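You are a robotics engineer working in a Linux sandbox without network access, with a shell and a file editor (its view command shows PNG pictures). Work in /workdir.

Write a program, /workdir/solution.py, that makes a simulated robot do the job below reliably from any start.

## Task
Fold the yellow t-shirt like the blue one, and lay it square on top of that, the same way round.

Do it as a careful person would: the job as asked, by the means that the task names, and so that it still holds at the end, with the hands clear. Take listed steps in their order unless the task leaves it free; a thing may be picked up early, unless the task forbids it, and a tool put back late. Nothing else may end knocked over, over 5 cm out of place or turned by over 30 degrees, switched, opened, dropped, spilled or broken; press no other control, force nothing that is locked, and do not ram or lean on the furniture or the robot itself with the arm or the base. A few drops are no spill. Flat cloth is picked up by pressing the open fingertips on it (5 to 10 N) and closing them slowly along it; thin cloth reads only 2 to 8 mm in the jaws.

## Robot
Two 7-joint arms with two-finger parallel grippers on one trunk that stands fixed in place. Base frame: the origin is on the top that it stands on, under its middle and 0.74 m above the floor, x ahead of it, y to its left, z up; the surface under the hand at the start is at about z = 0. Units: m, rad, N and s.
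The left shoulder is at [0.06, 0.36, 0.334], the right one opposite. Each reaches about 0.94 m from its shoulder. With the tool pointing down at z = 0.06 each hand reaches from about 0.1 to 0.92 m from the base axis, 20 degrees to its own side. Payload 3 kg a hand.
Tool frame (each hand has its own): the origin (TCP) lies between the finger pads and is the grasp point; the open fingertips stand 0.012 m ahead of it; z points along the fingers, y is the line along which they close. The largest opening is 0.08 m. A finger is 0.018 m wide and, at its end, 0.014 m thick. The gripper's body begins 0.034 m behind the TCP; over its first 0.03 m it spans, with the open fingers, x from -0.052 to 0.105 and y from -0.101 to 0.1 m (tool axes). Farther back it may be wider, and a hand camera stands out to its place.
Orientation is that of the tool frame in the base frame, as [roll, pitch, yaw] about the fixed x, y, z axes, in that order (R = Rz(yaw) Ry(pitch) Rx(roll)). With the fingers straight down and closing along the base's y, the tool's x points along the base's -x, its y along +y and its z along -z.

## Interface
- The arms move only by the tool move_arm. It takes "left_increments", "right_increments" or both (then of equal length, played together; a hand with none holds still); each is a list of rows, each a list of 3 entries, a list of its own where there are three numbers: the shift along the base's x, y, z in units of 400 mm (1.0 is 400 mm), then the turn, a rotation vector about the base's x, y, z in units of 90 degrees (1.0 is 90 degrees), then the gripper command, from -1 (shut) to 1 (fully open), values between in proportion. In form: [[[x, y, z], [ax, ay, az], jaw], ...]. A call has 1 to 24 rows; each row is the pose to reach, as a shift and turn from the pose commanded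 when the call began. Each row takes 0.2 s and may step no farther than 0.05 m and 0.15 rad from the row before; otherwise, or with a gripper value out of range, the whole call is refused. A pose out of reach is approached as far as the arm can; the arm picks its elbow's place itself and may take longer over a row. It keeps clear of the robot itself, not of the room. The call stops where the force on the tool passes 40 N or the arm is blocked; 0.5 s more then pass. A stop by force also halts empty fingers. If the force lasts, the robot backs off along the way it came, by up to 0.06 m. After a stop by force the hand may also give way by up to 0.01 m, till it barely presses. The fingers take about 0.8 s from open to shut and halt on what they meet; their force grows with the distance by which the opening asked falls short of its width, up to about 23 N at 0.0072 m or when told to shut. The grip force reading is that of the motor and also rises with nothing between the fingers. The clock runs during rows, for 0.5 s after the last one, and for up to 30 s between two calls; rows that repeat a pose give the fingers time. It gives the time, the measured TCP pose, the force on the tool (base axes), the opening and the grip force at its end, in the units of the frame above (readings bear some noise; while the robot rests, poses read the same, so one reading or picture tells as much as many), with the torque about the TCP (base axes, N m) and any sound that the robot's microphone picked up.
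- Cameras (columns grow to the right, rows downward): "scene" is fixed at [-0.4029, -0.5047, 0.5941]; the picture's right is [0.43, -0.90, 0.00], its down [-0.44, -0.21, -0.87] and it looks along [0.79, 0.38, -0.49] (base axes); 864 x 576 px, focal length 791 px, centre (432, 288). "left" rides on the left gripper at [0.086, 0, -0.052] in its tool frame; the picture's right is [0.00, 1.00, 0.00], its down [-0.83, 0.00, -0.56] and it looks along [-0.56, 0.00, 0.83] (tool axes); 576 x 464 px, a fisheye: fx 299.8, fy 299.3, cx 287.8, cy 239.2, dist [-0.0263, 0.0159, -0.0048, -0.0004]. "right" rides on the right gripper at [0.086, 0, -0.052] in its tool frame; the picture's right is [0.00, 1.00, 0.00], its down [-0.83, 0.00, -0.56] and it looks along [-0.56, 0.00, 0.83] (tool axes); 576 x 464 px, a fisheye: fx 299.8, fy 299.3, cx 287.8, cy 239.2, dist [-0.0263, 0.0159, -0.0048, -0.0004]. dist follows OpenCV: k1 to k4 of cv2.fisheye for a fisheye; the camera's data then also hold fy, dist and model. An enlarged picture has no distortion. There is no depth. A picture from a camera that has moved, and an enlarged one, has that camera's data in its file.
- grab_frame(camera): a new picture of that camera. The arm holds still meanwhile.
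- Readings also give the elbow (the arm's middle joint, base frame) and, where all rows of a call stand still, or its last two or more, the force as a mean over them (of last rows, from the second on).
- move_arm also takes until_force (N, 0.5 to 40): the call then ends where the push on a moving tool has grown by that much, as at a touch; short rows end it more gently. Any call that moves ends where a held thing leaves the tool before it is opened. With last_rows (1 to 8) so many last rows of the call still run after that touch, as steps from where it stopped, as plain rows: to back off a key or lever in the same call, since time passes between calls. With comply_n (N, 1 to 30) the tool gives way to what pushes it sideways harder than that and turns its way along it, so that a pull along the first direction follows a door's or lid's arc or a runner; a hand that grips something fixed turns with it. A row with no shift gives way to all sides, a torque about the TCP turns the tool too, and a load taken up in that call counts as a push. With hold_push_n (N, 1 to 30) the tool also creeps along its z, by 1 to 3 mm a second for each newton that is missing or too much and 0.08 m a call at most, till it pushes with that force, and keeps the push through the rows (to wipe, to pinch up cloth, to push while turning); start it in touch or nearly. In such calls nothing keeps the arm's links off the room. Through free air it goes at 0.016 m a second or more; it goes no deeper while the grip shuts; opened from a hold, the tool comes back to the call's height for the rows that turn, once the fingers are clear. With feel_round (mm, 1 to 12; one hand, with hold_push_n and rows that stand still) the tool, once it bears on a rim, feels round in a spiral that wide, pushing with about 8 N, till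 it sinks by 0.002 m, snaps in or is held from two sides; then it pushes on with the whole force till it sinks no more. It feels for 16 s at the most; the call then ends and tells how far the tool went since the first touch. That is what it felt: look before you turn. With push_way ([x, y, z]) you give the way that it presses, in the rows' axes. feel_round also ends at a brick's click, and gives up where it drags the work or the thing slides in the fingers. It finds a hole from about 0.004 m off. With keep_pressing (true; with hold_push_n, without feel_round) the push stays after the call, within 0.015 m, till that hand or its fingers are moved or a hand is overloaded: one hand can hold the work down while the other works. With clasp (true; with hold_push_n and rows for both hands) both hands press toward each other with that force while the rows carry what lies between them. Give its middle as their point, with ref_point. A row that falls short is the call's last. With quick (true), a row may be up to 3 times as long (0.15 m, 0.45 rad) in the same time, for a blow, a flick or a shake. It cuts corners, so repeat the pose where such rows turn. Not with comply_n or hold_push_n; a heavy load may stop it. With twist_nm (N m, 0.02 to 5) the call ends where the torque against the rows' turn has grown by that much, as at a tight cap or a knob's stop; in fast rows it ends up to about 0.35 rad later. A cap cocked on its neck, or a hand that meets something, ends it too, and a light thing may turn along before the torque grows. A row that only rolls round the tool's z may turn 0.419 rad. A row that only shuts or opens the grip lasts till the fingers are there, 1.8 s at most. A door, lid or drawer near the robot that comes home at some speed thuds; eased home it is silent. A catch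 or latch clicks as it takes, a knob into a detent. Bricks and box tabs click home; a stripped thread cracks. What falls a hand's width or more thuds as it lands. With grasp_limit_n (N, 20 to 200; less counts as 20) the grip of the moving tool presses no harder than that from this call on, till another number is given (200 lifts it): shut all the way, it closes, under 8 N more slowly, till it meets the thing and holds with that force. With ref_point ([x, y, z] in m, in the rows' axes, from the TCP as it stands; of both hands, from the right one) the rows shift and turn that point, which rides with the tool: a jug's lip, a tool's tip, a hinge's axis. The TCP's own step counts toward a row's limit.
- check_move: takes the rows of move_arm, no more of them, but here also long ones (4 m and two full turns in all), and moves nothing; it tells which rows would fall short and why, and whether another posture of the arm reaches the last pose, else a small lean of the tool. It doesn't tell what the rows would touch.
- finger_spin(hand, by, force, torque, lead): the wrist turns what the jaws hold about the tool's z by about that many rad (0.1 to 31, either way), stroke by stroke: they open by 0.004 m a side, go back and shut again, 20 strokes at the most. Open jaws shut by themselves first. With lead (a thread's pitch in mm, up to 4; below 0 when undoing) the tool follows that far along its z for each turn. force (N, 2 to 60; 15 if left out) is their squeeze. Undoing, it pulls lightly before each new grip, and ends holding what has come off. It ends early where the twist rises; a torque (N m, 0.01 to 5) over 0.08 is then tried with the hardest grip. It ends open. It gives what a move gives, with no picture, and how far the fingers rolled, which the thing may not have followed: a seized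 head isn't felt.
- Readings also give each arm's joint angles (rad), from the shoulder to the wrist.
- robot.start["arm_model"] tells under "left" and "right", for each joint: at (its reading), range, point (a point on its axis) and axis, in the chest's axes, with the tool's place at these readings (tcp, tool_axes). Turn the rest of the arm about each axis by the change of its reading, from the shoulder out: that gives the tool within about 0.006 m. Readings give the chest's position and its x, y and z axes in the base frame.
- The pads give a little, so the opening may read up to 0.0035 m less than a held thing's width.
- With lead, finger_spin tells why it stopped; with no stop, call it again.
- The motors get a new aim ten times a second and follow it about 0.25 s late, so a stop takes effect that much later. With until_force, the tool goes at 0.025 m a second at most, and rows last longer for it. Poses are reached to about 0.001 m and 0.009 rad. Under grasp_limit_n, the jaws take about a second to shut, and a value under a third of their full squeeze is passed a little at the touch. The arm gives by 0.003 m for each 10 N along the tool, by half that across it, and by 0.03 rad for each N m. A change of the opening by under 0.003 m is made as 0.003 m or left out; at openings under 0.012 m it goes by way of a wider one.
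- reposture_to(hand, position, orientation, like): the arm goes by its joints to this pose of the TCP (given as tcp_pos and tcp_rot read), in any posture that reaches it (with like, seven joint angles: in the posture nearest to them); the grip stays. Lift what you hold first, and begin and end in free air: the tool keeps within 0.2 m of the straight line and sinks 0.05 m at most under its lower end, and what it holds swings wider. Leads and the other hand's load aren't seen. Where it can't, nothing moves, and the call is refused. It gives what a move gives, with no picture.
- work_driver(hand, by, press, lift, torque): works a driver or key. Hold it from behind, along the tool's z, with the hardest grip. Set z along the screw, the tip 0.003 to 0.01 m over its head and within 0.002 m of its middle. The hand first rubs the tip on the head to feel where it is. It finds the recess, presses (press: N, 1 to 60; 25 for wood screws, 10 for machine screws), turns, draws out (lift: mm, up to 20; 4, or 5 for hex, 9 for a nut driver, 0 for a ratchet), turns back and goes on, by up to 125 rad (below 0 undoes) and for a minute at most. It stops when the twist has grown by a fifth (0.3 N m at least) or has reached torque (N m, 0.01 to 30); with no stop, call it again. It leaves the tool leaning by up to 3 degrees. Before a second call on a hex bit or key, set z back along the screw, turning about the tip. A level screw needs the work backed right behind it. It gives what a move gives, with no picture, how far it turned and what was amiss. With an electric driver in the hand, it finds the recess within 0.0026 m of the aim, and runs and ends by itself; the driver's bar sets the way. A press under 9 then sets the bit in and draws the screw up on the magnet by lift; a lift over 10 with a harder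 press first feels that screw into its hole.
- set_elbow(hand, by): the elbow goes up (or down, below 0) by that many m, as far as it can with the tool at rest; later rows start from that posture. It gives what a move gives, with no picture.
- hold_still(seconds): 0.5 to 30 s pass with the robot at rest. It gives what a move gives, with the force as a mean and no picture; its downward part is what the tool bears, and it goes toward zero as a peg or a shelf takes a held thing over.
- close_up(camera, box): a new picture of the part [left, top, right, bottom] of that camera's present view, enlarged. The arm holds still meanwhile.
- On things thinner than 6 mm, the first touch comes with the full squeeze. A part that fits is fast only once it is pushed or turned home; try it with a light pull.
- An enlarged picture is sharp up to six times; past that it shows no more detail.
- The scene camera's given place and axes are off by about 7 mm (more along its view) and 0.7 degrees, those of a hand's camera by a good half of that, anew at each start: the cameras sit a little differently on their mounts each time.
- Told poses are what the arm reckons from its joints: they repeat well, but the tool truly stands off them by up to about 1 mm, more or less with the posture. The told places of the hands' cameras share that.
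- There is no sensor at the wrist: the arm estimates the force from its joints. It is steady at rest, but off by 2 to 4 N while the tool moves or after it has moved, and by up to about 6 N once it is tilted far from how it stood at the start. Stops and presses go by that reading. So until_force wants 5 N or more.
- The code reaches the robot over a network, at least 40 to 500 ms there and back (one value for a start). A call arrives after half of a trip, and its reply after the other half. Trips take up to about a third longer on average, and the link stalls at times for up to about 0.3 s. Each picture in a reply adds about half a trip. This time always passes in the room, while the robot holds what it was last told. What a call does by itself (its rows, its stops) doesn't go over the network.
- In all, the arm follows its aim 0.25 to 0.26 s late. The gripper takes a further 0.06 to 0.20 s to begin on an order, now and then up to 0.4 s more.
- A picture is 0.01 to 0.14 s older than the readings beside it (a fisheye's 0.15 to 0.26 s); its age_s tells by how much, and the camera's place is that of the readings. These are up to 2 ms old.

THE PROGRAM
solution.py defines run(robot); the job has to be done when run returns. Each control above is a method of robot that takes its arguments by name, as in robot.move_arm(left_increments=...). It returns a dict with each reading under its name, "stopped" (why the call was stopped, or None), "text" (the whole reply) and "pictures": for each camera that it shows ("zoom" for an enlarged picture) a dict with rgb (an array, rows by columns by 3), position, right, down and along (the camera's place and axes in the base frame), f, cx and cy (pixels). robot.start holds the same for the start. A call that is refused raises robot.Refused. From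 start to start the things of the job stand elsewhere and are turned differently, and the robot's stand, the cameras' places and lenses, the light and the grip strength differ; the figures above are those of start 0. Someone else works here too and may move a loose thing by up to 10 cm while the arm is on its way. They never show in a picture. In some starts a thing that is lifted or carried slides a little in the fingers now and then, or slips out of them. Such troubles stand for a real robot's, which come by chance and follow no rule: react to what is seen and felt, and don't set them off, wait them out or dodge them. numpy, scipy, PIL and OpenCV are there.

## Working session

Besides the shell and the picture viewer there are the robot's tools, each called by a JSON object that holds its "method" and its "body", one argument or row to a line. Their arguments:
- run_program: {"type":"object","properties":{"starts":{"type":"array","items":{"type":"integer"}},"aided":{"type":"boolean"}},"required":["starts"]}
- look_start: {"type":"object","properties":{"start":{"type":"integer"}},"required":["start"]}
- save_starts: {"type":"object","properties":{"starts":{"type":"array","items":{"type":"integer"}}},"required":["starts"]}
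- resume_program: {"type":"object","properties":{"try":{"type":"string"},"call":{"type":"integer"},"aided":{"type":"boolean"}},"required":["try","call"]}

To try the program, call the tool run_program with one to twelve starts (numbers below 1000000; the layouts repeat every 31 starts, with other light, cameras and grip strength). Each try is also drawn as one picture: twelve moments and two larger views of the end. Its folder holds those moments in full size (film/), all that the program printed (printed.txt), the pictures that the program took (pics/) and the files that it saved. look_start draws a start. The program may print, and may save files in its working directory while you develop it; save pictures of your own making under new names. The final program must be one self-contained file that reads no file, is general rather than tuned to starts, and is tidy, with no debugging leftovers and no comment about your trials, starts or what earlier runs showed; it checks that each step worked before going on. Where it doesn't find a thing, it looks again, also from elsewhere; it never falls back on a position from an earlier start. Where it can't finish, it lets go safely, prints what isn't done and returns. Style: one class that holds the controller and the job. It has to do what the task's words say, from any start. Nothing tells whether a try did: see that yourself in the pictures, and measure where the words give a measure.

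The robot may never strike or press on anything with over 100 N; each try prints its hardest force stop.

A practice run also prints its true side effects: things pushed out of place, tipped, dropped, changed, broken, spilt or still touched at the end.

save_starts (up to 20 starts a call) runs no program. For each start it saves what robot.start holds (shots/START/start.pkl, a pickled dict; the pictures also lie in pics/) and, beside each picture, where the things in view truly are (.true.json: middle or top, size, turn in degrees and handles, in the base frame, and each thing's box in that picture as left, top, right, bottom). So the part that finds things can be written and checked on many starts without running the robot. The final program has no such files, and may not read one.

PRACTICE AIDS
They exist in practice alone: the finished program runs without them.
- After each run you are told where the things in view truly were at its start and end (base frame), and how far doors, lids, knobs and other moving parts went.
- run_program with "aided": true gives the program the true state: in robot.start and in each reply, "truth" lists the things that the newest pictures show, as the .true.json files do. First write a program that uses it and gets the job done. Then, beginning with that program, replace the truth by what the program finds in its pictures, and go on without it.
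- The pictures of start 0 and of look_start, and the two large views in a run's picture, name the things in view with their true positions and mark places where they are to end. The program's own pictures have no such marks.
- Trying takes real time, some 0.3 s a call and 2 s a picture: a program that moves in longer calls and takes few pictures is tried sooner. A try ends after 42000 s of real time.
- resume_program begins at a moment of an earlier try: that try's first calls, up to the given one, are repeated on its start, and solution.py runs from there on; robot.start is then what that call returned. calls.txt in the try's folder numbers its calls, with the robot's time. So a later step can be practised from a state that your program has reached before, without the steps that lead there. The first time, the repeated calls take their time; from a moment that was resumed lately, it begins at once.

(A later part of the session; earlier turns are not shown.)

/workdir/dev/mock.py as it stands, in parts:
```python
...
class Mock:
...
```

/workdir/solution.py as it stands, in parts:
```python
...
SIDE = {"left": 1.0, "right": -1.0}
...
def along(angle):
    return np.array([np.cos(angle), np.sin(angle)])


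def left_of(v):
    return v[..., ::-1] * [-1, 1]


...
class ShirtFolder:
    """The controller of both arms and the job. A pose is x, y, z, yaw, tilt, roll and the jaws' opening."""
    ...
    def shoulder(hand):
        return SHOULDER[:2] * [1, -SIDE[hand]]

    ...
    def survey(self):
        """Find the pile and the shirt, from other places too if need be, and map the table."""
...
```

```bash
cd /workdir; cat dev/e14.py dev/e12.py dev/devbase.py dev/build.sh dev/dryall.py dev/dryall.sh dev/mock.py
```

```text
HEM_SHORT = (-0.018, 0.022)
P = dict(bite=0.028, lean=0.4, sweep=0.05)


class Exp(Dev):
    def peek(self, tag):
        self.trace('state', tag)
        for c in HANDS:
            self.photo(c)
        if tag.startswith('air'):
            self.photo('scene')

    def take(self, *a, **k):
        r = super().take(*a, **k)
        self.peek('pinch')
        return r

    def put(self, route, step=0.025):
        self.follow({h: poses[:-1] for h, poses in route.items()}, step)
        self.peek('down')
        super().put({h: poses[-2:] for h, poses in route.items()}, step)
        self.peek('off')

    def carrying(self, start, goal, angles, half, hang, lean):
        way = -along(self.pile.heading)
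        stations = [(*(goal - back * way), z + (hang - 0.204) * (z - 0.07) / 0.18, 1.0, roll * lean) for back, z, roll in
                    ((0.22, 0.285, 0), (0.215, 0.25, 0), (0.145, 0.225, 0), (0.07, 0.165, 0.4), (0.02, 0.1, 1), (0.0, 0.074, 1))]
        x, y, z = stations[0][:3]
        way = np.array([(*start, 0.1, 0, 0), (*start, z, 0, 0), (max(0.36, (start[0] + x) / 2), (start[1] + y) / 2, z + 0.01, 0.6, 0), *stations])
        way[:, 3] *= wrap(angles[1] - angles[0])
        way[:, :2] += half * along(angles[0] + np.pi / 2 + way[:, 3]).T
        return self.and_off(way, P['sweep'])

    END = -1

    def stack(self):
        self.survey()
        self.pile = self.find_pile(self.close_look(self.pile.middle)) or self.pile
        box, mask = self.inspect(0.0)
        for _ in range(0):
            stage = self.find_stage(box)
            if np.allclose(np.hstack(stage), np.hstack(box)):
                break
            self.slide(box, stage, 0.006, 7.0)
            self.collar = stage.heading
            box, mask = self.inspect(0.0)
        out, (hands, last) = along(box.heading), self.carriers()
        pair, inner = self.end_grips(mask, -out, P['bite'], 0.003)
        inner = -inner
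        fold, tips = np.percentile(MAP[mask] @ out, [0.5, 99.9])
        start = box.middle + (inner - box.middle @ out) * out
        goal = self.pile.middle - (0.122 - P['bite']) * along(self.pile.heading)
        grips = dict(zip(hands, pair[::-1]))
        ways = {h: self.carrying(start, goal, (box.heading, last), (grip.place - start) @ left_of(out), tips - inner + 0.02, P['lean'] * (1 if self.face_up else -1)) for h, grip in grips.items()}
        self.trace("carry", length=tips - fold, turn=wrap(last - box.heading), gaps=np.array([g.gap for g in pair]), points=[g.place for g in pair])
        route = self.take((grips, ways), easy=3.6)
        for a, b, step in ((0, 2, 0.03), (2, 4, 0.025), (4, 6, 0.02), (6, 7, 0.02)):
            self.follow({h: poses[a:b] for h, poses in route.items()}, step)
            self.peek('air')
        self.put({h: poses[7:] for h, poses in route.items()}, 0.02)
        self.shirt_at, self.collar, self.face_up = self.pile.middle, self.pile.heading, True


def run(robot):
    x = Exp(robot)
    x.survey()
    x.collar = -1.588
    x.face_up = False
    x.collar = -1.651
    x.stack()
    x.inspect(PILE_TOP)
    x.park()
    x.peek('air')


class Enough(Exception):
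    pass


class Timed(Dev):
    def shake_out(self):
        if self.state['time'] > 230:
            raise Enough
        super().shake_out()


def run(robot):
    x = Timed(robot)
    try:
        x.work(3)
    except Enough:
        x.trace('enough')
    x.park()
    for h in HANDS:
        x.photo(h)


import os, time, pickle


class Dev(ShirtFolder):
    def __init__(self, robot):
        self.t0 = time.time()
        self.S = int(os.getcwd().split('start')[-1].split('_')[0]) if 'start' in os.getcwd() else 0
        self.tee = None
        self.nshot = 0
        super().__init__(robot)
        for h in HANDS:
            if robot.start[h + '_width'] < 0.02:
                self.opening[h] = 0.0
        self.read(robot.start)

    def trace(self, *words, **things):
        np.set_printoptions(precision=3, suppress=True, linewidth=250)
        s = self.state
        view, pts, lines = things.pop('view', None), things.pop('points', ()), things.pop('lines', ())
        if view is not None:
            self.view = view
        if words[0] == 'look':
            self.photo(things.pop('hand'))
            return
        if words[0] == 'film':
            for c in HANDS + ('scene',):
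                self.photo(c)
            words = ('state', 'film')
        if words[0] == 'view':
            self.shot_y = self.shirt_at[1]
            return
        if words[0] in ('tip', 'hem'):
            self.shot_y = pts[0][1]
        if words[0] in ('stages', 'folding'):
            self.late = True
        if words[0] in ('spot', 'pile', 'floor', 'fits') and not getattr(self, 'verbose', False):
            return
        if view is not None or len(pts) or len(lines):
            self.shot(words[0], self.view, pts, lines)
        if words and words[0] in ('pinched', 'state', 'hanging'):
            words += tuple(f"{h[0]}:{self.pose[h][:6]} F{s[h+'_ft_force']} w={s[h+'_width']} q={np.round(s[h+'_joint angles'],1).tolist()}" for h in HANDS)
        with open('log.txt', 'a') as f:
            print(f"{s['time']:6.1f} {time.time()-self.t0:5.0f}", *words, *(f"{k}={np.round(v,3) if isinstance(v,(float,np.floating,np.ndarray)) else v}" for k, v in things.items()), file=f)

    def photo(self, hand):
        r = self.robot.grab_frame(camera=hand)
        self.state = dict(self.state, time=r.get('time', self.state['time']))
        for t in r.get('truth', []):
            if 'yellow' in t['name']:
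                self.tee = t
                if t.get('own_corners') == getattr(self, 'last_corners', None):
                    continue
                self.last_corners = t.get('own_corners')
                c = np.array(t['own_corners']); a, b = c[1] - c[0], np.array(t['neck']) - c[0]
                self.trace(f'<{hand}>', 'cross', round(a[0] * b[1] - a[1] * b[0], 3), t.get('own_corners'), 'neck', t.get('neck'), 'open', t.get('lies_open'), 'top', t['top_z'], 'rect', np.array(t['corners'])[:, :2].tolist() if t['top_z'] > 0.06 and 'corners' in t else '', {k: v for k, v in t.items() if k not in ('name', 'centre', 'corners', 'top_z', 'own_corners', 'lies_open', 'neck', 'box')} or '')
            elif 'folded' in t['name'] and getattr(self, 'late', False):
                self.trace('   ', t['name'], t['centre'], {k: v for k, v in t.items() if 'deg' in k or 'turn' in k or 'yaw' in k})
        return r['pictures'][hand]

    def send(self, rows, **options):
        r = super().send(rows, **options)
        if r['stopped']:
            self.trace('STOP', r['stopped'][:140])
        return r

    def ease(self, route, stiffness, rounds):
        r = super().ease(route, stiffness, rounds)
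        if r[2] > 0.008 and rounds > 2:
            ch = {h: np.vstack([self.pose[h], p]) for h, p in r[0].items()}
            n = len(next(iter(ch.values()))) - 1
            f = self.faults({h: self.spread(c, np.full(n, 8))[None] for h, c in ch.items()})[0].reshape(n, 8, -1).max(1)
            names = [h[0] + '.' + k for h in HANDS if h in ch for k in 'joint lag wrist wall mast foot table self'.split()] + ['arms']
            self.trace('  faults', [(int(i), names[j], round(float(f[i, j]), 3)) for i, j in zip(*np.nonzero(f > 0.006))], {h: np.round(p[[0, -1], :6], 2).tolist() for h, p in r[0].items()})
        return r

    def shot(self, tag, view, pts=(), lines=()):
        im = np.ascontiguousarray(view[::-1, ::-1])
        px = lambda p: (int(round((MAP[0, -1, 1] - p[1]) / CELL)), int(round((MAP[-1, 0, 0] - p[0]) / CELL)))
        for x in np.arange(0.1, 0.71, 0.1):
            for y in np.arange(-0.9, 0.91, 0.1):
                cv2.circle(im, px((x, y)), 1 if abs(y) > .01 else 2, (255, 255, 255), -1)
        for i, p in enumerate(pts):
            cv2.circle(im, px(p), 3, [(255, 0, 0), (0, 255, 0), (0, 0, 255), (255, 0, 255), (0, 255, 255)][i % 5], -1)
        for l in lines:
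            cv2.polylines(im, [np.array([px(p) for p in l])], True, (0, 255, 255), 1)
        c = px((0, getattr(self, 'shot_y', -0.35)))[0]
        self.nshot += 1
        cv2.imwrite(f'v{self.nshot:02d}_{tag}.png', im[40:-10, max(c - 210, 0):c + 210, ::-1])
#!/bin/sh
# build.sh [experiment.py]: core for offline tests, and solution.py
cd /workdir; cat src/[0-9]*.py > tmp/core.py
[ -n "$1" ] && cat tmp/core.py dev/devbase.py "$1" > solution.py && python -m py_compile solution.py
true
"""kinematic dry run of the late stages on every layout with synthetic masks"""
import sys, os, time; sys.path[:0]=['/workdir/dev','/workdir']
import numpy as np, cv2
import solution as so; from mock import Mock
from solution import *
def poly(c):
    m=np.zeros(MAP.shape[:2],np.uint8); cv2.fillPoly(m,[np.round(((np.array(c)-MAP[0,0])/CELL)[:,::-1]).astype(np.int32)],1); return m>0
class S(getattr(so,os.environ.get('CLS','Dev'))):
    def peek(s,t): pass
    def shot(s,*a,**k): pass
    def look(s,height=0):
        s.park(MAP[s.mask].mean(0)); s.shirt_at=MAP[s.mask].mean(0); s.view=None; return None,s.mask
    def end_shift(s,*a): return np.zeros(2)
    def neckline(s,*a): return 0.1,np.zeros(2)
    def slide(s,box,goal,level,push):
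        super().slide(box,goal,level,push); s.mask=poly(s.rim_of(goal))
    def ease(s,route,st,rounds):
        r=super().ease(route,st,rounds)
        return r
    def follow(s,route,step=0.045):
        for p in route.values():
            low=p[p[:,2]<0.12]
            if len(low): s.tilt=max(getattr(s,'tilt',0),np.abs(low[:,4:6]).max())
        super().follow(route,step)
    def plan(s,*a,**k):
        s.cost,r=super().plan(*a,**k); return s.cost,r
    def clear(s,options,*a,**k):
        s.seen=[]
        try: r=super().clear(options,*a,**k)
        except NoWay: s.noway+=1; raise
        c,w=min(q for q in s.seen if q[1]<.02); s.note+=f' {c:.1f}'; s.worst=max(s.worst,w); s.top=max(getattr(s,'top',0),c); return r
    def trace(s,*w,**k):
        if w[0]=='plan': s.seen.append((k['cost'],k['worst']))
        if w[0]=='film': return
        if w[0]=='folding': s.note+=f" off {np.linalg.norm(k['off']):.3f} end {np.round(k['end'],1).tolist()} c {[round(float(c),1) for c,_ in s.seen]}"
        if w[0]=='stages': s.note+=f" st{np.round(k['best'],2).tolist()}"
        k.pop('view',None); super().trace(*w,**k)
only=os.environ.get('ONLY','')
for n in map(int,sys.argv[1:]):
    d=f'/workdir/tmp/dry_start{n}'; os.makedirs(d,exist_ok=True); os.chdir(d)
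    if os.path.exists('log.txt'): os.remove('log.txt')
    x=S(Mock(n)); x.noway=x.worst=0; x.note=''; x.survey()
    neck=int(os.environ.get('NECK',1)); (mid,ang)=x.side_spot(neck); line=f'{n:2d} spot {mid.round(2)} {ang:.2f}'
    out=along(ang); down=-neck*left_of(out); fr=np.array([down,out]); collar=mid-0.233*down+0.088*out
    flat=np.array([(0.425,-.088),(0.425,.15),*x.far_sleeve(.15,0,1),(0.028,-.088)])
    x.mask=poly(collar+flat@fr)&(MAP[...,0]<x.table[0]+.015)
    def step(name,f):
        global line
        x.noway=x.worst=x.tilt=x.top=0; x.note=''; t=time.time()
        if only and name not in only: return True
        try: f(); ok=''
        except Trouble as e: ok=' FAIL '+str(e)
        line+=f" | {name}{x.note} cost {x.top:.1f} worst {x.worst*1e3:.0f} tilt {x.tilt:.2f} noway {x.noway} {time.time()-t:.0f}s{ok}" if (ok or x.noway or x.worst>.009 or x.tilt>.55 or name in ('half','stack')) else ''
        x.opening={h:.04 for h in HANDS}; x.read(x.robot.reply())
        return not ok
    step('side',x.fold_side)
    x.collar=heading(-down)
    x.mask=poly(collar+np.array([(0.42,-.087),(0.42,.089),(.028,.09),*COLLAR,(.028,-.088)])@fr)
    step('half',x.fold_in_half)
    x.mask=poly(x.rim_of(Box(x.shirt_at,x.collar,.215,.185))); line+=f' up={x.face_up} at {x.shirt_at.round(2)}'
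    step('stack',x.stack)
    x.collar=x.collar if abs(wrap(x.collar-x.pile.heading))<1 else x.pile.heading+.3
    x.mask=poly(x.rim_of(Box(x.pile.middle+[.01,.01],x.collar,.215,.185)))
    def sq():
        box,_=x.inspect(PILE_TOP); t=wrap(x.pile.heading-box.heading); x.slide(box,x.pile._replace(heading=x.pile.heading+np.clip(t,-.2,.2)),.046,4.5); x.park()
    step('square',sq)
    print(line,flush=True)
#!/bin/sh
# dryall.sh script STARTS...
cd /workdir; export OMP_NUM_THREADS=1 OPENBLAS_NUM_THREADS=1; s=$1; shift
echo ${@:-$(seq 0 30)} | tr ' ' '\n' | xargs -P 2 -n 1 python dev/$s.py 2>&1 | sort -n | grep -v '^ \?[0-9]*$'
"""offline stand-in for the robot: kinematics only"""
import sys, pickle; sys.path.insert(0,'/workdir/dev')
import numpy as np, kin
from scipy.spatial.transform import Rotation as Rot
class Mock:
    class Refused(Exception): pass
    def __init__(s, start):
        s.n = start
        s.start = pickle.load(open(f'/workdir/shots/{start}/start.pkl','rb'))
        s.q = {h: np.array(s.start[h+'_joint angles'])[None] for h in ('left','right')}; s.t = 0; s.hist=[]
    def reply(s):
        r = dict(stopped=None, time=s.t, text='')
        for h, sd in (('left',1),('right',-1)):
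            _,_,t,R = kin.fk(s.q[h], sd)
            r[h+'_tcp_pos']=t[0].tolist(); r[h+'_tcp_rot']=Rot.from_matrix(R[0]).as_euler('xyz').tolist(); r[h+'_joint angles']=s.q[h][0].tolist()
            r[h+'_width']=0.006; r[h+'_ft_force']=[0,0,max(0,(0.018-t[0][2])*3000)]; r[h+'_grip_force']=20
        return r
    def move_arm(s, **kw):
        for h, sd in (('left',1),('right',-1)):
            rows = kw.get(h+'_increments')
            if not rows: continue
            _,_,t,R = kin.fk(s.q[h], sd); last=(np.zeros(3),Rot.identity())
            for sh, tu, j in rows:
                sh=np.array(sh)*.4; tu=Rot.from_rotvec(np.array(tu)*np.pi/2)
                assert np.linalg.norm(sh-last[0])<=(.15 if kw.get('quick') else .05) and (tu*last[1].inv()).magnitude()<=(.45 if kw.get('quick') else .15), 'step'
                last=(sh,tu)
                p=t[0]+sh
                if kw.get('until_force'): p[2]=max(p[2],0.014)
                s.q[h]=kin.ik(s.q[h],sd,p,tu.as_matrix()@R[0])
            n=len(rows)
        s.t += .2*n+.7
        return s.reply()
    def reposture_to(s, hand, position, orientation, like):
        s.q[hand]=kin.ik(np.array(like,float), 1 if hand=='left' else -1, np.array(position), Rot.from_euler('xyz',orientation).as_matrix(), it=20); s.t+=2
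        return s.reply()
    def hold_still(s, seconds): s.t+=seconds; return s.reply()
    def grab_frame(s, camera):
        import glob, vis
        d = glob.glob(f'/workdir/runs/00[567]_start{s.n}/pics/')[0]
        p = vis.load(d + {'left': '002_left.png', 'right': '003_right.png', 'scene': '000_scene.png'}[camera])
        return dict(pictures={camera: p}, time=s.t, truth=s.truth)
    def close_up(s, camera, box):
        r = s.grab_frame(camera); r['pictures']['zoom'] = r['pictures'][camera]; return r
    truth = [dict(name='yellow', own_corners=[[.25,-.6,0],[.48,-.55,0],[.48,-.2,0],[.1,-.3,0]], neck=[.3,-.18,0], top_z=0.01)]
```

```bash
cd /workdir; cat > tmp/piles.py <<'E'
import sys,os; sys.path[:0]=['/workdir/dev','/workdir']
import numpy as np, solution as so
from mock import Mock
from solution import *
os.chdir('/workdir/tmp')
for n in range(31):
    x=ShirtFolder(Mock(n)); x.survey(); p=x.pile
    far='left' if p.middle[1]<0 else 'right'
    a=along(p.heading); l=left_of(a); l=l*np.sign(l[1])*SIDE[far]
    hov=p.middle+0.125*a+0.07*l; end=p.middle-0.094*a+0.07*l
    sh=np.r_[x.shoulder(far),0.334]
    print(n,p.middle.round(3),round(p.heading,2),'table',x.table.round(2),far,'hover %.3f end %.3f'%(np.linalg.norm(np.r_[hov,0.25]-sh),np.linalg.norm(np.r_[end,0.074]-sh)))
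E
python tmp/piles.py; grep -l "hang\|transfer" dev/e*.py; sed -n 1,125p dev/e6.py | grep -n -i "def \|fold" | head -40
```

```text
0 [ 0.223 -0.6  ] 0.07 table [ 0.65 -0.93  0.48] left hover 0.929 end 0.936
1 [0.277 0.133] -3.0 table [ 0.52 -0.83  0.56] right hover 0.428 end 0.601
2 [0.299 0.301] 2.61 table [ 0.51 -0.73  0.68] right hover 0.677 end 0.674
3 [0.336 0.116] 3.07 table [ 0.51 -0.83  0.57] right hover 0.448 end 0.600
4 [0.299 0.245] -2.75 table [ 0.51 -0.72  0.67] right hover 0.522 end 0.725
5 [0.307 0.239] 3.0 table [ 0.51 -0.73  0.68] right hover 0.566 end 0.666
6 [ 0.207 -0.15 ] 0.61 table [ 0.66 -0.62  0.78] left hover 0.443 end 0.571
7 [0.33  0.235] -3.05 table [ 0.51 -0.72  0.67] right hover 0.542 end 0.700
8 [0.26  0.117] -2.92 table [ 0.51 -0.83  0.58] right hover 0.402 end 0.589
9 [0.357 0.291] -3.01 table [ 0.51 -0.73  0.67] right hover 0.599 end 0.762
10 [ 0.155 -0.591] 0.04 table [ 0.66 -0.93  0.48] left hover 0.907 end 0.922
11 [ 0.293 -0.458] -0.54 table [ 0.65 -0.91  0.49] left hover 0.908 end 0.779
12 [ 0.317 -0.505] 0.56 table [ 0.66 -0.92  0.48] left hover 0.813 end 0.905
13 [ 0.302 -0.22 ] -0.13 table [ 0.66 -0.72  0.67] left hover 0.653 end 0.584
14 [ 0.279 -0.239] 0.17 table [ 0.66 -0.62  0.78] left hover 0.613 end 0.615
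15 [0.292 0.211] 2.8 table [ 0.52 -0.74  0.66] right hover 0.560 end 0.617
16 [0.321 0.323] 3.14 table [ 0.51 -0.73  0.67] right hover 0.634 end 0.754
17 [0.316 0.308] -2.95 table [ 0.51 -0.73  0.66] right hover 0.599 end 0.761
18 [0.346 0.227] -3.01 table [ 0.51 -0.82  0.57] right hover 0.536 end 0.707
19 [ 0.193 -0.15 ] 0.46 table [ 0.6  -0.56  0.83] left hover 0.454 end 0.554
20 [ 0.254 -0.5  ] 0.31 table [ 0.66 -0.82  0.57] left hover 0.814 end 0.866
21 [0.217 0.157] 3.09 table [ 0.51 -0.83  0.57] right hover 0.462 end 0.569
22 [0.278 0.235] 3.04 table [ 0.51 -0.83  0.58] right hover 0.552 end 0.653
23 [0.247 0.168] 2.7 table [ 0.51 -0.83  0.57] right hover 0.527 end 0.553
24 [0.305 0.183] -2.59 table [ 0.52 -0.73  0.67] right hover 0.460 end 0.694
25 [0.221 0.167] 2.61 table [ 0.47 -0.88  0.53] right hover 0.537 end 0.534
26 [ 0.315 -0.33 ] 0.31 table [ 0.66 -0.71  0.68] left hover 0.688 end 0.717
27 [0.277 0.176] 3.09 table [ 0.51 -0.83  0.57] right hover 0.489 end 0.612
28 [ 0.283 -0.539] -0.23 table [ 0.66 -0.91  0.48] left hover 0.935 end 0.863
29 [0.232 0.071] 2.59 table [ 0.51 -0.82  0.57] right hover 0.445 end 0.466
30 [0.355 0.297] -2.96 table [ 0.51 -0.73  0.67] right hover 0.601 end 0.771
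dev/e14.py
dev/e4.py
dev/e6.py
dev/e7.py
dev/e8.py
4:    def tip_of(self, mask, way):
10:    def hang_length(self, hand):
21:    def take(self, grips, after, stiff, gap=0.04, low=0.022):
29:    def top(self, tag, over=(0.33, -0.36), pts=()):
35:    def lay(self, grips, ends, drop, start):
49:    def job(self):
94:        def inside(p, m=0.012):
117:def run(robot):
```

```bash
cd /workdir; grep -h "strip\|packet" runs/025_start*/log.txt | cut -c1-200; cat dev/e5.py; cat dev/lg.sh
```

```text
 232.8  1643 strip box=[ 0.346 -0.078 -1.611  0.42   0.164] over=0.006
 283.8  1926 packet box=[ 0.341 -0.213 -1.623  0.21   0.182] front=0.235 offset=[ 0.012 -0.017] over=0.01 fill=0.997
 301.7  2036 packet box=[ 0.473 -0.048 -3.161  0.22   0.182] front=0.251 offset=[ 0.017 -0.019] over=0.01 fill=0.998
 344.5  2440 packet box=[ 0.287 -0.461 -0.68   0.197  0.174] front=0.616 offset=[-0.012 -0.011] over=0.005 fill=1.01
 356.3  2535 packet box=[ 0.291 -0.459 -0.611  0.196  0.184] front=0.299 offset=[-0.006 -0.018] over=0.006 fill=1.009
 244.9  1903 strip box=[ 0.295  0.338 -1.591  0.415  0.174] over=0.008
 301.0  2192 packet box=[0.295 0.136 1.588 0.212 0.187] front=0.746 offset=[-0.012  0.012] over=0.009 fill=1.001
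 320.4  2289 packet box=[0.351 0.117 0.267 0.211 0.189] front=0.745 offset=[-0.011  0.016] over=0.009 fill=0.995
 357.3  2542 packet box=[0.36  0.122 0.235 0.217 0.187] front=0.502 offset=[-0.012  0.015] over=0.015 fill=0.993
 409.3  2788 packet box=[0.362 0.126 0.199 0.217 0.186] front=0.461 offset=[0.002 0.013] over=0.013 fill=0.996
 455.4  3161 packet box=[ 0.193 -0.141  0.263  0.219  0.193] front=0.141 offset=[-0.011  0.004] over=0.026 fill=0.952
 470.4  3265 packet box=[ 0.191 -0.151  0.779  0.201  0.206] front=0.277 offset=[ 0.001 -0.014] over=0.024 fill=0.958
 484.8  3336 packet box=[ 0.192 -0.143  0.682  0.198  0.211] front=0.248 offset=[ 0.02  -0.011] over=0.019 fill=0.961
 501.0  3414 packet box=[ 0.192 -0.144  0.627  0.197  0.218] front=0.345 offset=[ 0.013 -0.011] over=0.018 fill=0.951
 525.7  3477 packet box=[ 0.192 -0.144  0.616  0.197  0.218] front=0.403 offset=[ 0.013 -0.012] over=0.018 fill=0.952
 548.4  3526 packet box=[ 0.192 -0.145  0.628  0.197  0.219] front=0.427 offset=[ 0.013 -0.012] over=0.019 fill=0.953
 573.7  3592 packet box=[ 0.192 -0.144  0.625  0.197  0.219] front=0.392 offset=[ 0.013 -0.012] over=0.019 fill=0.947
 600.2  3654 packet box=[ 0.192 -0.144  0.624  0.197  0.219] front=0.444 offset=[ 0.014 -0.011] over=0.019 fill=0.947
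 617.1  3719 packet box=[ 0.192 -0.144  0.604  0.197  0.219] front=0.288 offset=[ 0.011 -0.012] over=0.019 fill=0.946
 631.0  3763 packet box=[ 0.192 -0.144  0.61   0.196  0.219] front=0.244 offset=[ 0.011 -0.012] over=0.019 fill=0.948
 646.4  3815 packet box=[ 0.192 -0.144  0.61   0.197  0.219] front=0.249 offset=[ 0.012 -0.012] over=0.02 fill=0.946
 663.2  3869 packet box=[ 0.192 -0.144  0.603  0.197  0.219] front=0.299 offset=[ 0.011 -0.012] over=0.02 fill=0.948
 680.0  3930 packet box=[ 0.192 -0.144  0.611  0.196  0.22 ] front=0.243 offset=[ 0.011 -0.011] over=0.019 fill=0.945
 696.7  3985 packet box=[ 0.192 -0.144  0.61   0.196  0.22 ] front=0.251 offset=[ 0.012 -0.012] over=0.019 fill=0.946
 713.1  4055 packet box=[ 0.192 -0.145  0.609  0.197  0.22 ] front=0.229 offset=[ 0.012 -0.012] over=0.02 fill=0.945
 266.2  1714 strip box=[ 0.292 -0.397 -1.648  0.425  0.177] over=0.011
 306.0  1935 packet box=[ 0.306 -0.159 -1.697  0.221  0.182] front=0.397 offset=[-0.007 -0.018] over=0.013 fill=1.015
 327.3  2069 packet box=[ 0.312 -0.083  0.043  0.22   0.184] front=0.278 offset=[0.    0.019] over=0.014 fill=1.013
 373.9  2431 packet box=[0.213 0.177 2.711 0.193 0.18 ] front=0.564 offset=[-0.004 -0.007] over=0.017 fill=0.999
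 390.7  2530 packet box=[0.218 0.174 2.729 0.193 0.187] front=0.296 offset=[0.011 0.009] over=0.014 fill=0.977
 406.6  2607 packet box=[0.219 0.172 2.723 0.195 0.19 ] front=0.426 offset=[ 0.002 -0.02 ] over=0.014 fill=0.97
 422.3  2695 packet box=[0.219 0.172 2.717 0.196 0.189] front=0.282 offset=[0.02  0.016] over=0.012 fill=0.969
 437.6  2769 packet box=[0.219 0.173 2.729 0.196 0.191] front=0.422 offset=[-0.02   0.005] over=0.012 fill=0.967
 452.3  2847 packet box=[0.22  0.172 2.709 0.197 0.19 ] front=0.36 offset=[0.018 0.012] over=0.013 fill=0.965
 467.5  2926 packet box=[0.22  0.173 2.719 0.197 0.192] front=0.258 offset=[0.02  0.013] over=0.011 fill=0.96
 483.5  3007 packet box=[0.22  0.172 2.724 0.198 0.193] front=0.398 offset=[ 0.009 -0.015] over=0.012 fill=0.949
 499.6  3084 packet box=[0.22  0.173 2.731 0.197 0.193] front=0.289 offset=[0.02  0.014] over=0.011 fill=0.955
 514.1  3164 packet box=[0.22  0.172 2.705 0.199 0.191] front=0.26 offset=[ 0.011 -0.014] over=0.011 fill=0.95
 528.6  3253 packet box=[0.221 0.168 2.703 0.197 0.195] front=0.282 offset=[-0.02  -0.006] over=0.009 fill=0.944
 543.1  3322 packet box=[0.221 0.167 2.677 0.199 0.193] front=0.267 offset=[-0.011  0.006] over=0.01 fill=0.944
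 370.7  2661 strip box=[ 0.312 -0.374 -1.641  0.416  0.169] over=0.007
 407.0  2773 strip box=[ 0.312 -0.375 -1.643  0.415  0.171] over=0.007
 461.5  2971 packet box=[ 0.296 -0.203 -1.527  0.215  0.181] front=0.309 offset=[-0.018 -0.008] over=0.01 fill=0.997
 482.7  3075 packet box=[ 0.371 -0.179 -0.172  0.215  0.182] front=0.24 offset=[-0.006 -0.008] over=0.011 fill=1.003
 523.5  3261 packet box=[ 0.372 -0.183 -0.135  0.208  0.181] front=0.319 offset=[-0.017 -0.004] over=0.01 fill=1.003
 566.0  3435 packet box=[ 0.374 -0.185 -0.08   0.203  0.182] front=0.381 offset=[-0.02  -0.001] over=0.014 fill=1.002
 231.6  1559 strip box=[ 0.311 -0.378 -1.674  0.423  0.171] over=0.009
 280.5  1779 packet box=[ 0.336 -0.151 -1.728  0.213  0.176] front=0.35 offset=[ 0.019 -0.017] over=0.01 fill=1.013
 297.7  1881 packet box=[ 0.348 -0.115 -0.173  0.214  0.175] front=0.307 offset=[0.001 0.018] over=0.01 fill=1.014
 339.1  2312 packet box=[0.292 0.243 3.025 0.199 0.179] front=0.629 offset=[-0.006  0.002] over=0.004 fill=1.013
 353.6  2409 packet box=[0.309 0.238 3.003 0.202 0.182] front=0.494 offset=[ 0.009 -0.008] over=0.003 fill=1.008
 355.9  2557 strip box=[ 0.306 -0.377 -1.645  0.423  0.163] over=0.011
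 393.4  2758 packet box=[ 0.324 -0.165 -1.658  0.207  0.179] front=0.258 offset=[-0.01   0.015] over=0.012 fill=1.011
 410.5  2848 packet box=[ 0.345 -0.122 -0.098  0.206  0.179] front=0.321 offset=[-0.017  0.001] over=0.012 fill=1.012
 448.6  3143 packet box=[ 0.239  0.114 -2.997  0.202  0.178] front=0.432 offset=[-0.004 -0.019] over=0.006 fill=1.002
 470.5  3236 packet box=[ 0.245  0.113 -2.986  0.214  0.182] front=0.12 offset=[-0.01 -0.02] over=0.009 fill=0.997
 494.9  3315 packet box=[ 0.248  0.114 -3.01   0.219  0.18 ] front=0.2 offset=[-0.011 -0.002] over=0.012 fill=1.001
 508.3  3383 packet box=[ 0.252  0.114 -3.009  0.224  0.179] front=0.206 offset=[-0.02 -0.01] over=0.012 fill=0.996
 521.8  3447 packet box=[ 0.255  0.114 -2.992  0.227  0.179] front=0.203 offset=[-0.015 -0.015] over=0.012 fill=0.99
 534.3  3502 packet box=[ 0.257  0.114 -2.975  0.228  0.179] front=0.214 offset=[ 0.004 -0.018] over=0.012 fill=0.991

def run(robot):
    import os
    S = int(os.getcwd().split('start')[-1])
    rng = np.random.default_rng(S)
    b = Base(robot)
    data = []
    b.go(left=([0.35, 0.6, 0.4], tool(0, 0)), right=([0.42, -0.4, 0.3], tool(0, 0)))
    h = 'right'
    for i in range(25):
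        a = rng.uniform(-0.6, 0.9); r = rng.uniform(0.33, 0.5)
        p = np.array([0.06 + r * np.cos(a), -0.36 + r * np.sin(a), rng.uniform(0.2, 0.6)])
        R = Rot.from_euler('z', a) * Rot.from_euler('y', rng.uniform(-0.3, 0.5)) * Rot.from_euler('x', rng.uniform(-0.3, 0.3)) * Rot.from_euler('z', rng.uniform(-1.5, 1.5)) * DOWN
        q0, p0, R0 = b.state[h + '_joint angles'], b.pos[h].copy(), b.rot[h]
        r = b.go(right=(p, R))
        data.append((q0, p0, R0.as_rotvec(), p, R.as_rotvec(), r[h + '_joint angles'], r['stopped'], r['text']))
        b.sync()
    pickle.dump(data, open('data.pkl', 'wb'))
    # fall-short reports
    r = b.go(right=([0.42, -0.1, 0.3], tool(np.pi / 2, 0)), left=([0.42, 0.3, 0.3], tool(-np.pi / 2, 0)))
    c = robot.check_move(left_increments=[[[0, -0.3 / 0.4, 0], [0, 0, 0], 1]])
    b.log(c.keys(), c['text'])
    r = b.go(left=([0.42, 0.0, 0.3], None))
    b.log(r['stopped'], r['text'])
    b.sync()
    r = b.go(left=([0.42, 0.3, 0.3], None))
    b.log(r['stopped'], r['text'][:200])
    r = robot.reposture_to(hand='right', position=[0.42, -0.4, 0.3], orientation=tool(0, 0).as_euler('xyz').tolist(), like=[0, -0.4, 0, 2.6, 0, 0.9, 0])
    b.log(r['stopped'], r['text'])
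#!/bin/sh
# lg.sh RUN START... : short log
r=$1; shift
for s in "$@"; do echo "=== $s"; grep -v " plan \| press \|faults\|pinched\|hanging\|<left>\|<right>\|folded .* t-shirt" /workdir/runs/${r}_start$s/log.txt | sed 's/ l:\[.*q=\[[^]]*\]//' | cut -c1-${W:-200} | grep -v "^ *[0-9.]* *[0-9]* \(tip\|grips\|fold\|state\)$"; done
```

```bash
cd /workdir; cat dev/e8.py | head -95; ls runs/015* -d; ls runs/027_start3/pics | head -50; cat runs/027_start3/log.txt | cut -c1-260 | tail -40
```

```text
class X(Dev):
    def transfer(self, collar_way, collar_up):
        pic, mask = self.look(0.015)
        self.shot('packet', self.view)
        pts = MAP[mask]
        angle = np.radians(cv2.minAreaRect(pts.astype(np.float32))[2])
        e = max((along(angle + k * np.pi / 2) for k in range(4)), key=lambda w: -w @ collar_way)
        ac = e[::-1] * [-1, 1]
        d, s = np.percentile(pts @ e, [0.5, 99.5]), np.percentile(pts @ ac, [1, 99])
        self.trace('packet', size=np.array([d[1] - d[0], s[1] - s[0]]))
        p = (d[1] - 0.018) * e + s.mean() * ac
        pile = self.pile; u = -along(pile.heading)
        end = pile.middle + (0.107 - 0.04) * u
        hand = min(HANDS, key=lambda h: self.reach(h, p) + self.reach(h, end) + self.reach(h, end - 0.2 * u))
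        turn = wrap(heading(u) - heading(e if collar_up else -e))
        way = [(*(p - 0.1 * e), 0.14, 0), (*(p - 0.17 * e), 0.27, 0), (*(end - 0.21 * u), 0.29, turn), (*(end - 0.21 * u), 0.245, turn), (*(end - 0.16 * u), 0.215, turn), (*(end - 0.03 * u), 0.085, turn), (*end, 0.066, turn)]
        o = OTHER[hand]
        self.go({o: [self.at(o, (0.3, np.clip(SIDE[o] * 0.62, self.table[1] + .15, self.table[2] - .15)), 0.5)]}, [LOOSE])
        route = self.take({hand: Grip(p, e, 0.05, 0.005)}, {hand: way}, [HOLDING] * 7)
        self.set_down(route)
        self.shirt_at = pile.middle
        self.look(0.055); self.shot('final', self.view)

    def half_single(self, down):
        _, mask = self.look(0.008)
        points = MAP[mask]
        angle = np.radians(cv2.minAreaRect(points.astype(np.float32))[2])
        out = max((along(angle + k * np.pi / 2) for k in range(4)), key=lambda way: way @ down)
        across = out[::-1] * [-1, 1]
        depth, side = points @ out, points @ across
        last, first = np.percentile(depth, [0.3, 99.7])
        edges = np.percentile(side[np.abs(depth - first + 0.04) < 0.02], [1, 99])
        ends = np.percentile(side[np.abs(depth - last - 0.06) < 0.02], [1, 99])
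        fold = (first + last) / 2 + 0.005
        h = HANDS[int(points.mean(0)[1] < 0)]
        grip = Grip((first - 0.012) * out + edges.mean() * across, out, 0.04, 0.001)
        radius = first - 0.012 - 0.02 - fold
        way = [(*((fold + c * radius) * out + (edges.mean() + (1 - c) / 2 * (ends.mean() - edges.mean())) * across), 0.025 + s * radius, 0.0)
               for c, s in ((0.55, 0.6), (0.0, 0.9), (-0.55, 0.58), (-0.9, 0.2), (-1.03, 0.02))]
        self.trace('half1', length=first - last, edges=edges, ends=ends, points=[grip.place])
        route = self.take({h: grip}, {h: way}, [HOLDING] * 5)
        self.follow({h: route[h][:3]}, 0.03); self.trace('hanging'); self.follow({h: route[h][3:]}, 0.03)
        self.let_fall([h], -out)
        self.shirt_at = (fold - 0.1) * out + ends.mean() * across
        return -out, False

    def press_test(self):
        self.survey()
        for h, place in (('right', (0.33, -0.52)), ('right', (0.47, -0.41)), ('left', (0.4, -0.4 + 0.1)), ('right', (0.4, 0.03))):
            self.go({h: [self.between(h, self.pose[h], self.at(h, place, 0.1, 0.0)), self.at(h, place, 0.1, 0.0), self.at(h, place, 0.02, 0.0, opening=0.04)]}, [LOOSE, LOOSE, PINCHING])
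            idle = self.state[h + '_ft_force'][2]
            self.trace('state')
            base = self.pose[h].copy()
            for z in (0.0135, 0.012, 0.011, 0.010, 0.009):
                p = base.copy(); p[2] = z
                self.send({h: p[None]})
                seq = [(round(self.pose[h][2] * 1000, 1), round(self.state[h + '_ft_force'][2] - idle, 1))]
                for _ in range(4):
                    self.read(self.robot.hold_still(seconds=0.5))
                    seq.append((round(self.pose[h][2] * 1000, 1), round(self.state[h + '_ft_force'][2] - idle, 1)))
                self.trace('z', z, [(float(a), float(b)) for a, b in seq])
            self.park()

    def job(self):
        if self.state['time'] < 1:
            return self.press_test()
        self.survey()
        picture, mask = self.look()
        lie = self.fit_shirt(mask)
        self.trace('lie', shape=lie.shape, lines=[lie.collar + self.shirt_corners(lie.shape) @ lie.frame])
        top, down, out = self.fold_far_side(lie, mask)
        for _ in range(3):
            _, mask = self.look(0.006)
            over = np.percentile((MAP[mask] - top) @ out, 99.8)
            self.trace('over', over=over, lines=[[top, top + 0.4 * down]])
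            if over < 0.016:
                break
            self.tuck(mask, top, out)
        self.transfer(*(self.fold_in_half(down) if self.S == 17 else self.half_single(down)))


def run(robot):
    x = X(robot)
    try:
        x.job()
    except Trouble as e:
        x.trace('state', 'TROUBLE', e)
        print('trouble', e)
runs/015_start5
200_zoom.json
200_zoom.png
202_left.json
202_left.png
203_right.json
203_right.png
204_left.json
204_left.png
205_right.json
205_right.png
207_left.json
207_left.png
208_zoom.json
208_zoom.png
210_right.json
210_right.png
211_zoom.json
211_zoom.png
218_left.json
218_left.png
219_right.json
219_right.png
221_left.json
221_left.png
222_right.json
222_right.png
223_scene.json
223_scene.png
225_left.json
225_left.png
226_right.json
226_right.png
227_scene.json
227_scene.png
229_left.json
229_left.png
230_right.json
230_right.png
231_scene.json
231_scene.png
233_left.json
233_left.png
234_right.json
234_right.png
235_scene.json
235_scene.png
237_left.json
237_left.png
238_right.json
238_right.png
 389.4     4 survey table=[ 0.512 -0.826  0.57 ] walls=[-0.213  1.    -0.846  0.59 ] pile=[0.337 0.115 3.063 0.204 0.171] shirt=[ 0.365 -0.13 ]
 389.4     6 survey table=[ 0.512 -0.826  0.57 ] walls=[-0.213  1.    -0.846  0.59 ] pile=[0.337 0.115 3.067 0.204 0.171] shirt=[ 0.365 -0.13 ]
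 389.4     6 plan cost=0.028 worst=0.0
 393.6     9 plan cost=0.028 worst=0.0
 396.7    11 packet box=[ 0.365 -0.133 -1.656  0.206  0.204] front=0.25 offset=[0.008 0.006] over=0.01 fill=1.012
 396.7    11 carry length=0.212 turn=1.596 gaps=[0.036 0.04 ]
 396.7    12   faults [(2, 'l.foot', 0.033), (2, 'r.table', 0.019), (3, 'l.foot', 0.022), (3, 'r.table', 0.009), (6, 'l.wrist', 0.022), (7, 'l.wrist', 0.055), (8, 'l.wrist', 0.055), (9, 'l.wrist', 0.178), (10, 'l.wrist', 0.167), (11, 'l.wrist', 0.075), (11, 'l
 396.7    12   faults [(1, 'l.lag', 0.009), (2, 'l.foot', 0.017), (2, 'r.table', 0.031), (3, 'l.foot', 0.008), (3, 'r.table', 0.025), (6, 'l.wrist', 0.055), (7, 'l.wrist', 0.067), (7, 'r.table', 0.008), (8, 'l.wrist', 0.09), (9, 'l.wrist', 0.207), (10, 'l.wris
 396.7    13   faults [(1, 'r.table', 0.006), (7, 'r.table', 0.008)] {'left': [[0.42, 0.15, 0.31, -0.27, 0.48, 0.12], [0.49, 0.19, 0.1, 1.51, 0.3, 0.4]], 'right': [[0.35, -0.08, 0.3, 0.15, 0.01, 0.1], [0.48, 0.02, 0.1, 1.53, -0.49, 0.57]]}
 396.7    13   faults [(1, 'r.table', 0.018), (2, 'r.mast', 0.008), (5, 'r.table', 0.013), (6, 'l.joint', 0.008), (6, 'l.wrist', 0.026), (6, 'l.self', 0.018), (7, 'l.joint', 0.007), (7, 'l.wrist', 0.022), (7, 'l.self', 0.03), (8, 'l.self', 0.038), (9, 'l.self'
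 396.7    17   faults [(2, 'l.foot', 0.008), (2, 'r.table', 0.038), (3, 'r.table', 0.028), (10, 'l.self', 0.012), (11, 'l.joint', 0.007), (11, 'l.self', 0.013), (12, 'l.joint', 0.006), (12, 'l.self', 0.013)] {'left': [[0.42, 0.15, 0.31, -2.42, 0.16, -0.07], [0
 396.7    17 plan cost=5.021 worst=0.002
 411.1    44 press z=[20.7 18.6] push=[4.9 3.7]
 412.2    53 press z=[20.7 18. ] push=[4.8 5.4]
 414.1    74 pinched l:[ 0.456 -0.065  0.021 -0.06   0.431 -0.108] F[-0.9, 1.6, 6.7] w=0.008 q=[0.8, 0.7, -0.1, 1.8, 0.5, 0.9, 0.3] r:[ 0.292 -0.05   0.02  -0.037 -0.026 -0.109] F[1.9, 2.4, 12.3] w=0.0086 q=[1.0, 0.3, -0.1, 2.7, -0.3, 0.2, 1.2]
 414.1    74 state pinch l:[ 0.456 -0.065  0.021 -0.06   0.431 -0.108] F[-0.9, 1.6, 6.7] w=0.008 q=[0.8, 0.7, -0.1, 1.8, 0.5, 0.9, 0.3] r:[ 0.292 -0.05   0.02  -0.037 -0.026 -0.109] F[1.9, 2.4, 12.3] w=0.0086 q=[1.0, 0.3, -0.1, 2.7, -0.3, 0.2, 1.2]
 414.1    77 <left> cross -0.0 [[0.311, -0.234, 0.012], [0.417, -0.236, 0.01], [0.431, -0.184, 0.02], [0.392, -0.161, 0.005]] neck [0.363, -0.237, 0.002] open 0.27 top 0.035 rect  
 417.3   111 state air l:[ 0.453 -0.07   0.278 -0.093  0.276 -0.011] F[-1.3, -0.2, -1.4] w=0.0071 q=[0.9, 0.3, -0.2, 1.8, 0.2, 1.3, 0.6] r:[ 0.29  -0.059  0.277 -0.105 -0.513  0.012] F[-0.2, 1.7, -1.6] w=0.0067 q=[1.5, -0.6, -0.4, 2.8, -0.9, 0.9, 1.8]
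 417.3   113 <left> cross 0.004 [[0.318, -0.087, 0.076], [0.444, -0.093, 0.083], [0.453, -0.081, 0.121], [0.398, -0.054, 0.144]] neck [0.377, -0.055, 0.064] open 0.09 top 0.288 rect [[0.464, -0.039], [0.281, -0.032], [0.294, -0.113], [0.448, -0.128]] 
 417.3   116 <right> cross 0.004 [[0.316, -0.096, 0.078], [0.443, -0.102, 0.084], [0.453, -0.086, 0.122], [0.398, -0.06, 0.144]] neck [0.377, -0.064, 0.064] open 0.1 top 0.288 rect [[0.464, -0.045], [0.282, -0.036], [0.291, -0.119], [0.447, -0.135]] 
 417.3   119 <scene> cross 0.004 [[0.316, -0.09, 0.077], [0.443, -0.097, 0.083], [0.453, -0.083, 0.121], [0.398, -0.057, 0.144]] neck [0.377, -0.058, 0.064] open 0.1 top 0.288 rect [[0.464, -0.041], [0.281, -0.033], [0.291, -0.115], [0.447, -0.131]] 
 423.0   165 state air l:[0.216 0.204 0.28  1.447 0.101 0.358] F[1.5, 0.0, -1.3] w=0.0065 q=[0.5, -0.9, 0.1, 2.9, 0.3, 1.4, 1.9] r:[ 0.206  0.041  0.28   1.531 -0.443  0.037] F[0.1, 0.8, 3.1] w=0.006 q=[2.1, -0.8, -1.1, 2.8, -0.9, 0.6, 0.2]
 423.0   167 <left> cross 0.007 [[0.232, 0.057, 0.076], [0.246, 0.215, 0.084], [0.23, 0.233, 0.123], [0.205, 0.144, 0.141]] neck [0.195, 0.135, 0.067] open 0.11 top 0.288 rect [[0.251, 0.033], [0.266, 0.218], [0.176, 0.225], [0.174, 0.031]] 
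 423.0   170 <right> cross 0.007 [[0.232, 0.057, 0.077], [0.239, 0.22, 0.083], [0.224, 0.235, 0.123], [0.205, 0.144, 0.141]] neck [0.194, 0.135, 0.068] open 0.11 top 0.288 rect [[0.25, 0.033], [0.259, 0.223], [0.173, 0.225], [0.175, 0.031]] 
 423.0   172 <scene> cross 0.007 [[0.225, 0.056, 0.076], [0.237, 0.217, 0.082], [0.223, 0.234, 0.122], [0.2, 0.143, 0.141]] neck [0.186, 0.135, 0.068] open 0.11 top 0.288 rect [[0.244, 0.034], [0.257, 0.219], [0.169, 0.225], [0.169, 0.03]] 
 426.2   194 state air l:[0.291 0.2   0.221 1.507 0.153 0.245] F[-0.7, -0.3, -1.3] w=0.0065 q=[0.4, -0.6, 0.1, 2.9, 0.4, 1.0, 1.7] r:[ 0.281  0.036  0.222  1.542 -0.397  0.135] F[0.3, 0.6, 3.7] w=0.0055 q=[2.3, -0.8, -1.4, 2.6, -0.9, 0.5, -0.0]
 426.2   197 <left> cross 0.007 [[0.236, 0.054, 0.043], [0.282, 0.222, 0.026], [0.28, 0.236, 0.064], [0.272, 0.136, 0.082]] neck [0.214, 0.129, 0.021] open 0.14 top 0.23 rect [[0.28, 0.019], [0.291, 0.241], [0.219, 0.221], [0.219, 0.027]] 
 426.2   200 <right> cross 0.007 [[0.236, 0.054, 0.043], [0.282, 0.222, 0.026], [0.28, 0.236, 0.064], [0.269, 0.135, 0.082]] neck [0.214, 0.129, 0.021] open 0.14 top 0.23 rect [[0.28, 0.019], [0.291, 0.241], [0.219, 0.221], [0.219, 0.027]] 
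 426.2   203 <scene> cross 0.007 [[0.236, 0.054, 0.043], [0.282, 0.222, 0.026], [0.28, 0.236, 0.064], [0.271, 0.136, 0.082]] neck [0.214, 0.129, 0.021] open 0.14 top 0.23 rect [[0.28, 0.019], [0.291, 0.241], [0.219, 0.221], [0.219, 0.027]] 
 428.7   220 state air l:[0.366 0.196 0.163 1.499 0.18  0.213] F[0.0, -0.5, -1.4] w=0.0065 q=[0.3, -0.2, 0.1, 2.8, 0.4, 0.7, 1.6] r:[ 0.356  0.031  0.163  1.578 -0.306  0.221] F[-0.1, 1.5, 2.8] w=0.0055 q=[2.5, -0.9, -1.7, 2.4, -0.8, 0.7, -0.3]
 428.7   223 <left> cross 0.008 [[0.238, 0.053, 0.043], [0.288, 0.213, 0.01], [0.298, 0.239, 0.027], [0.312, 0.129, 0.047]] neck [0.211, 0.13, 0.023] open 0.24 top 0.168 rect [[0.373, 0.214], [0.213, 0.213], [0.223, 0.027], [0.355, 0.013]] 
 431.7   253 state down l:[0.435 0.191 0.074 1.512 0.25  0.402] F[-0.3, -0.8, -1.2] w=0.0065 q=[0.3, 0.3, 0.0, 2.4, 0.4, 0.8, 1.4] r:[ 0.426  0.028  0.074  1.508 -0.389  0.58 ] F[-0.2, 0.1, 3.4] w=0.0053 q=[2.6, -1.2, -2.0, 2.1, -0.6, 0.9, -0.6]
 431.7   256 <left> cross 0.006 [[0.246, 0.048, 0.044], [0.285, 0.214, 0.012], [0.303, 0.24, 0.022], [0.316, 0.132, 0.047]] neck [0.227, 0.132, 0.043] open 0.31 top 0.083 rect [[0.438, 0.214], [0.243, 0.213], [0.235, 0.024], [0.424, 0.01]] 
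 431.7   259 <right> cross 0.006 [[0.246, 0.048, 0.044], [0.285, 0.214, 0.012], [0.303, 0.239, 0.022], [0.316, 0.132, 0.047]] neck [0.227, 0.132, 0.043] open 0.31 top 0.083 rect [[0.438, 0.214], [0.243, 0.213], [0.235, 0.024], [0.424, 0.01]] 
 439.8   321 state off l:[0.485 0.189 0.104 1.514 0.249 0.402] F[-0.7, -1.7, -1.1] w=0.0245 q=[0.3, 0.3, 0.0, 2.3, 0.4, 0.9, 1.5] r:[ 0.476  0.024  0.104  1.524 -0.41   0.561] F[0.0, 0.8, 3.7] w=0.0253 q=[2.6, -1.2, -1.9, 2.0, -0.6, 1.0, -0.7]
 439.8   322 <left> cross 0.006 [[0.246, 0.048, 0.044], [0.285, 0.214, 0.011], [0.302, 0.239, 0.021], [0.316, 0.132, 0.047]] neck [0.227, 0.131, 0.043] open 0.33 top 0.076 rect [[0.45, 0.208], [0.242, 0.213], [0.234, 0.024], [0.423, 0.01]] 
 439.8   323 plan cost=0.068 worst=0.0
 448.4   328 packet box=[0.336 0.119 3.059 0.223 0.213] front=0.868 offset=[-0.011 -0.004] over=0.009 fill=1.001
 448.4   328 plan cost=0.028 worst=0.0
 451.4   329 state air l:[ 0.38   0.34   0.52  -0.002  0.344 -0.002] F[-0.5, -0.7, 0.3] w=0.0794 q=[0.4, -0.5, -0.2, 2.0, -0.1, 1.9, 0.2] r:[ 0.38  -0.34   0.52   0.004  0.346 -0.009] F[2.7, 0.0, 1.4] w=0.08 q=[0.0, -0.5, 0.0, 2.0, 0.0, 1.9, 0.0]
```

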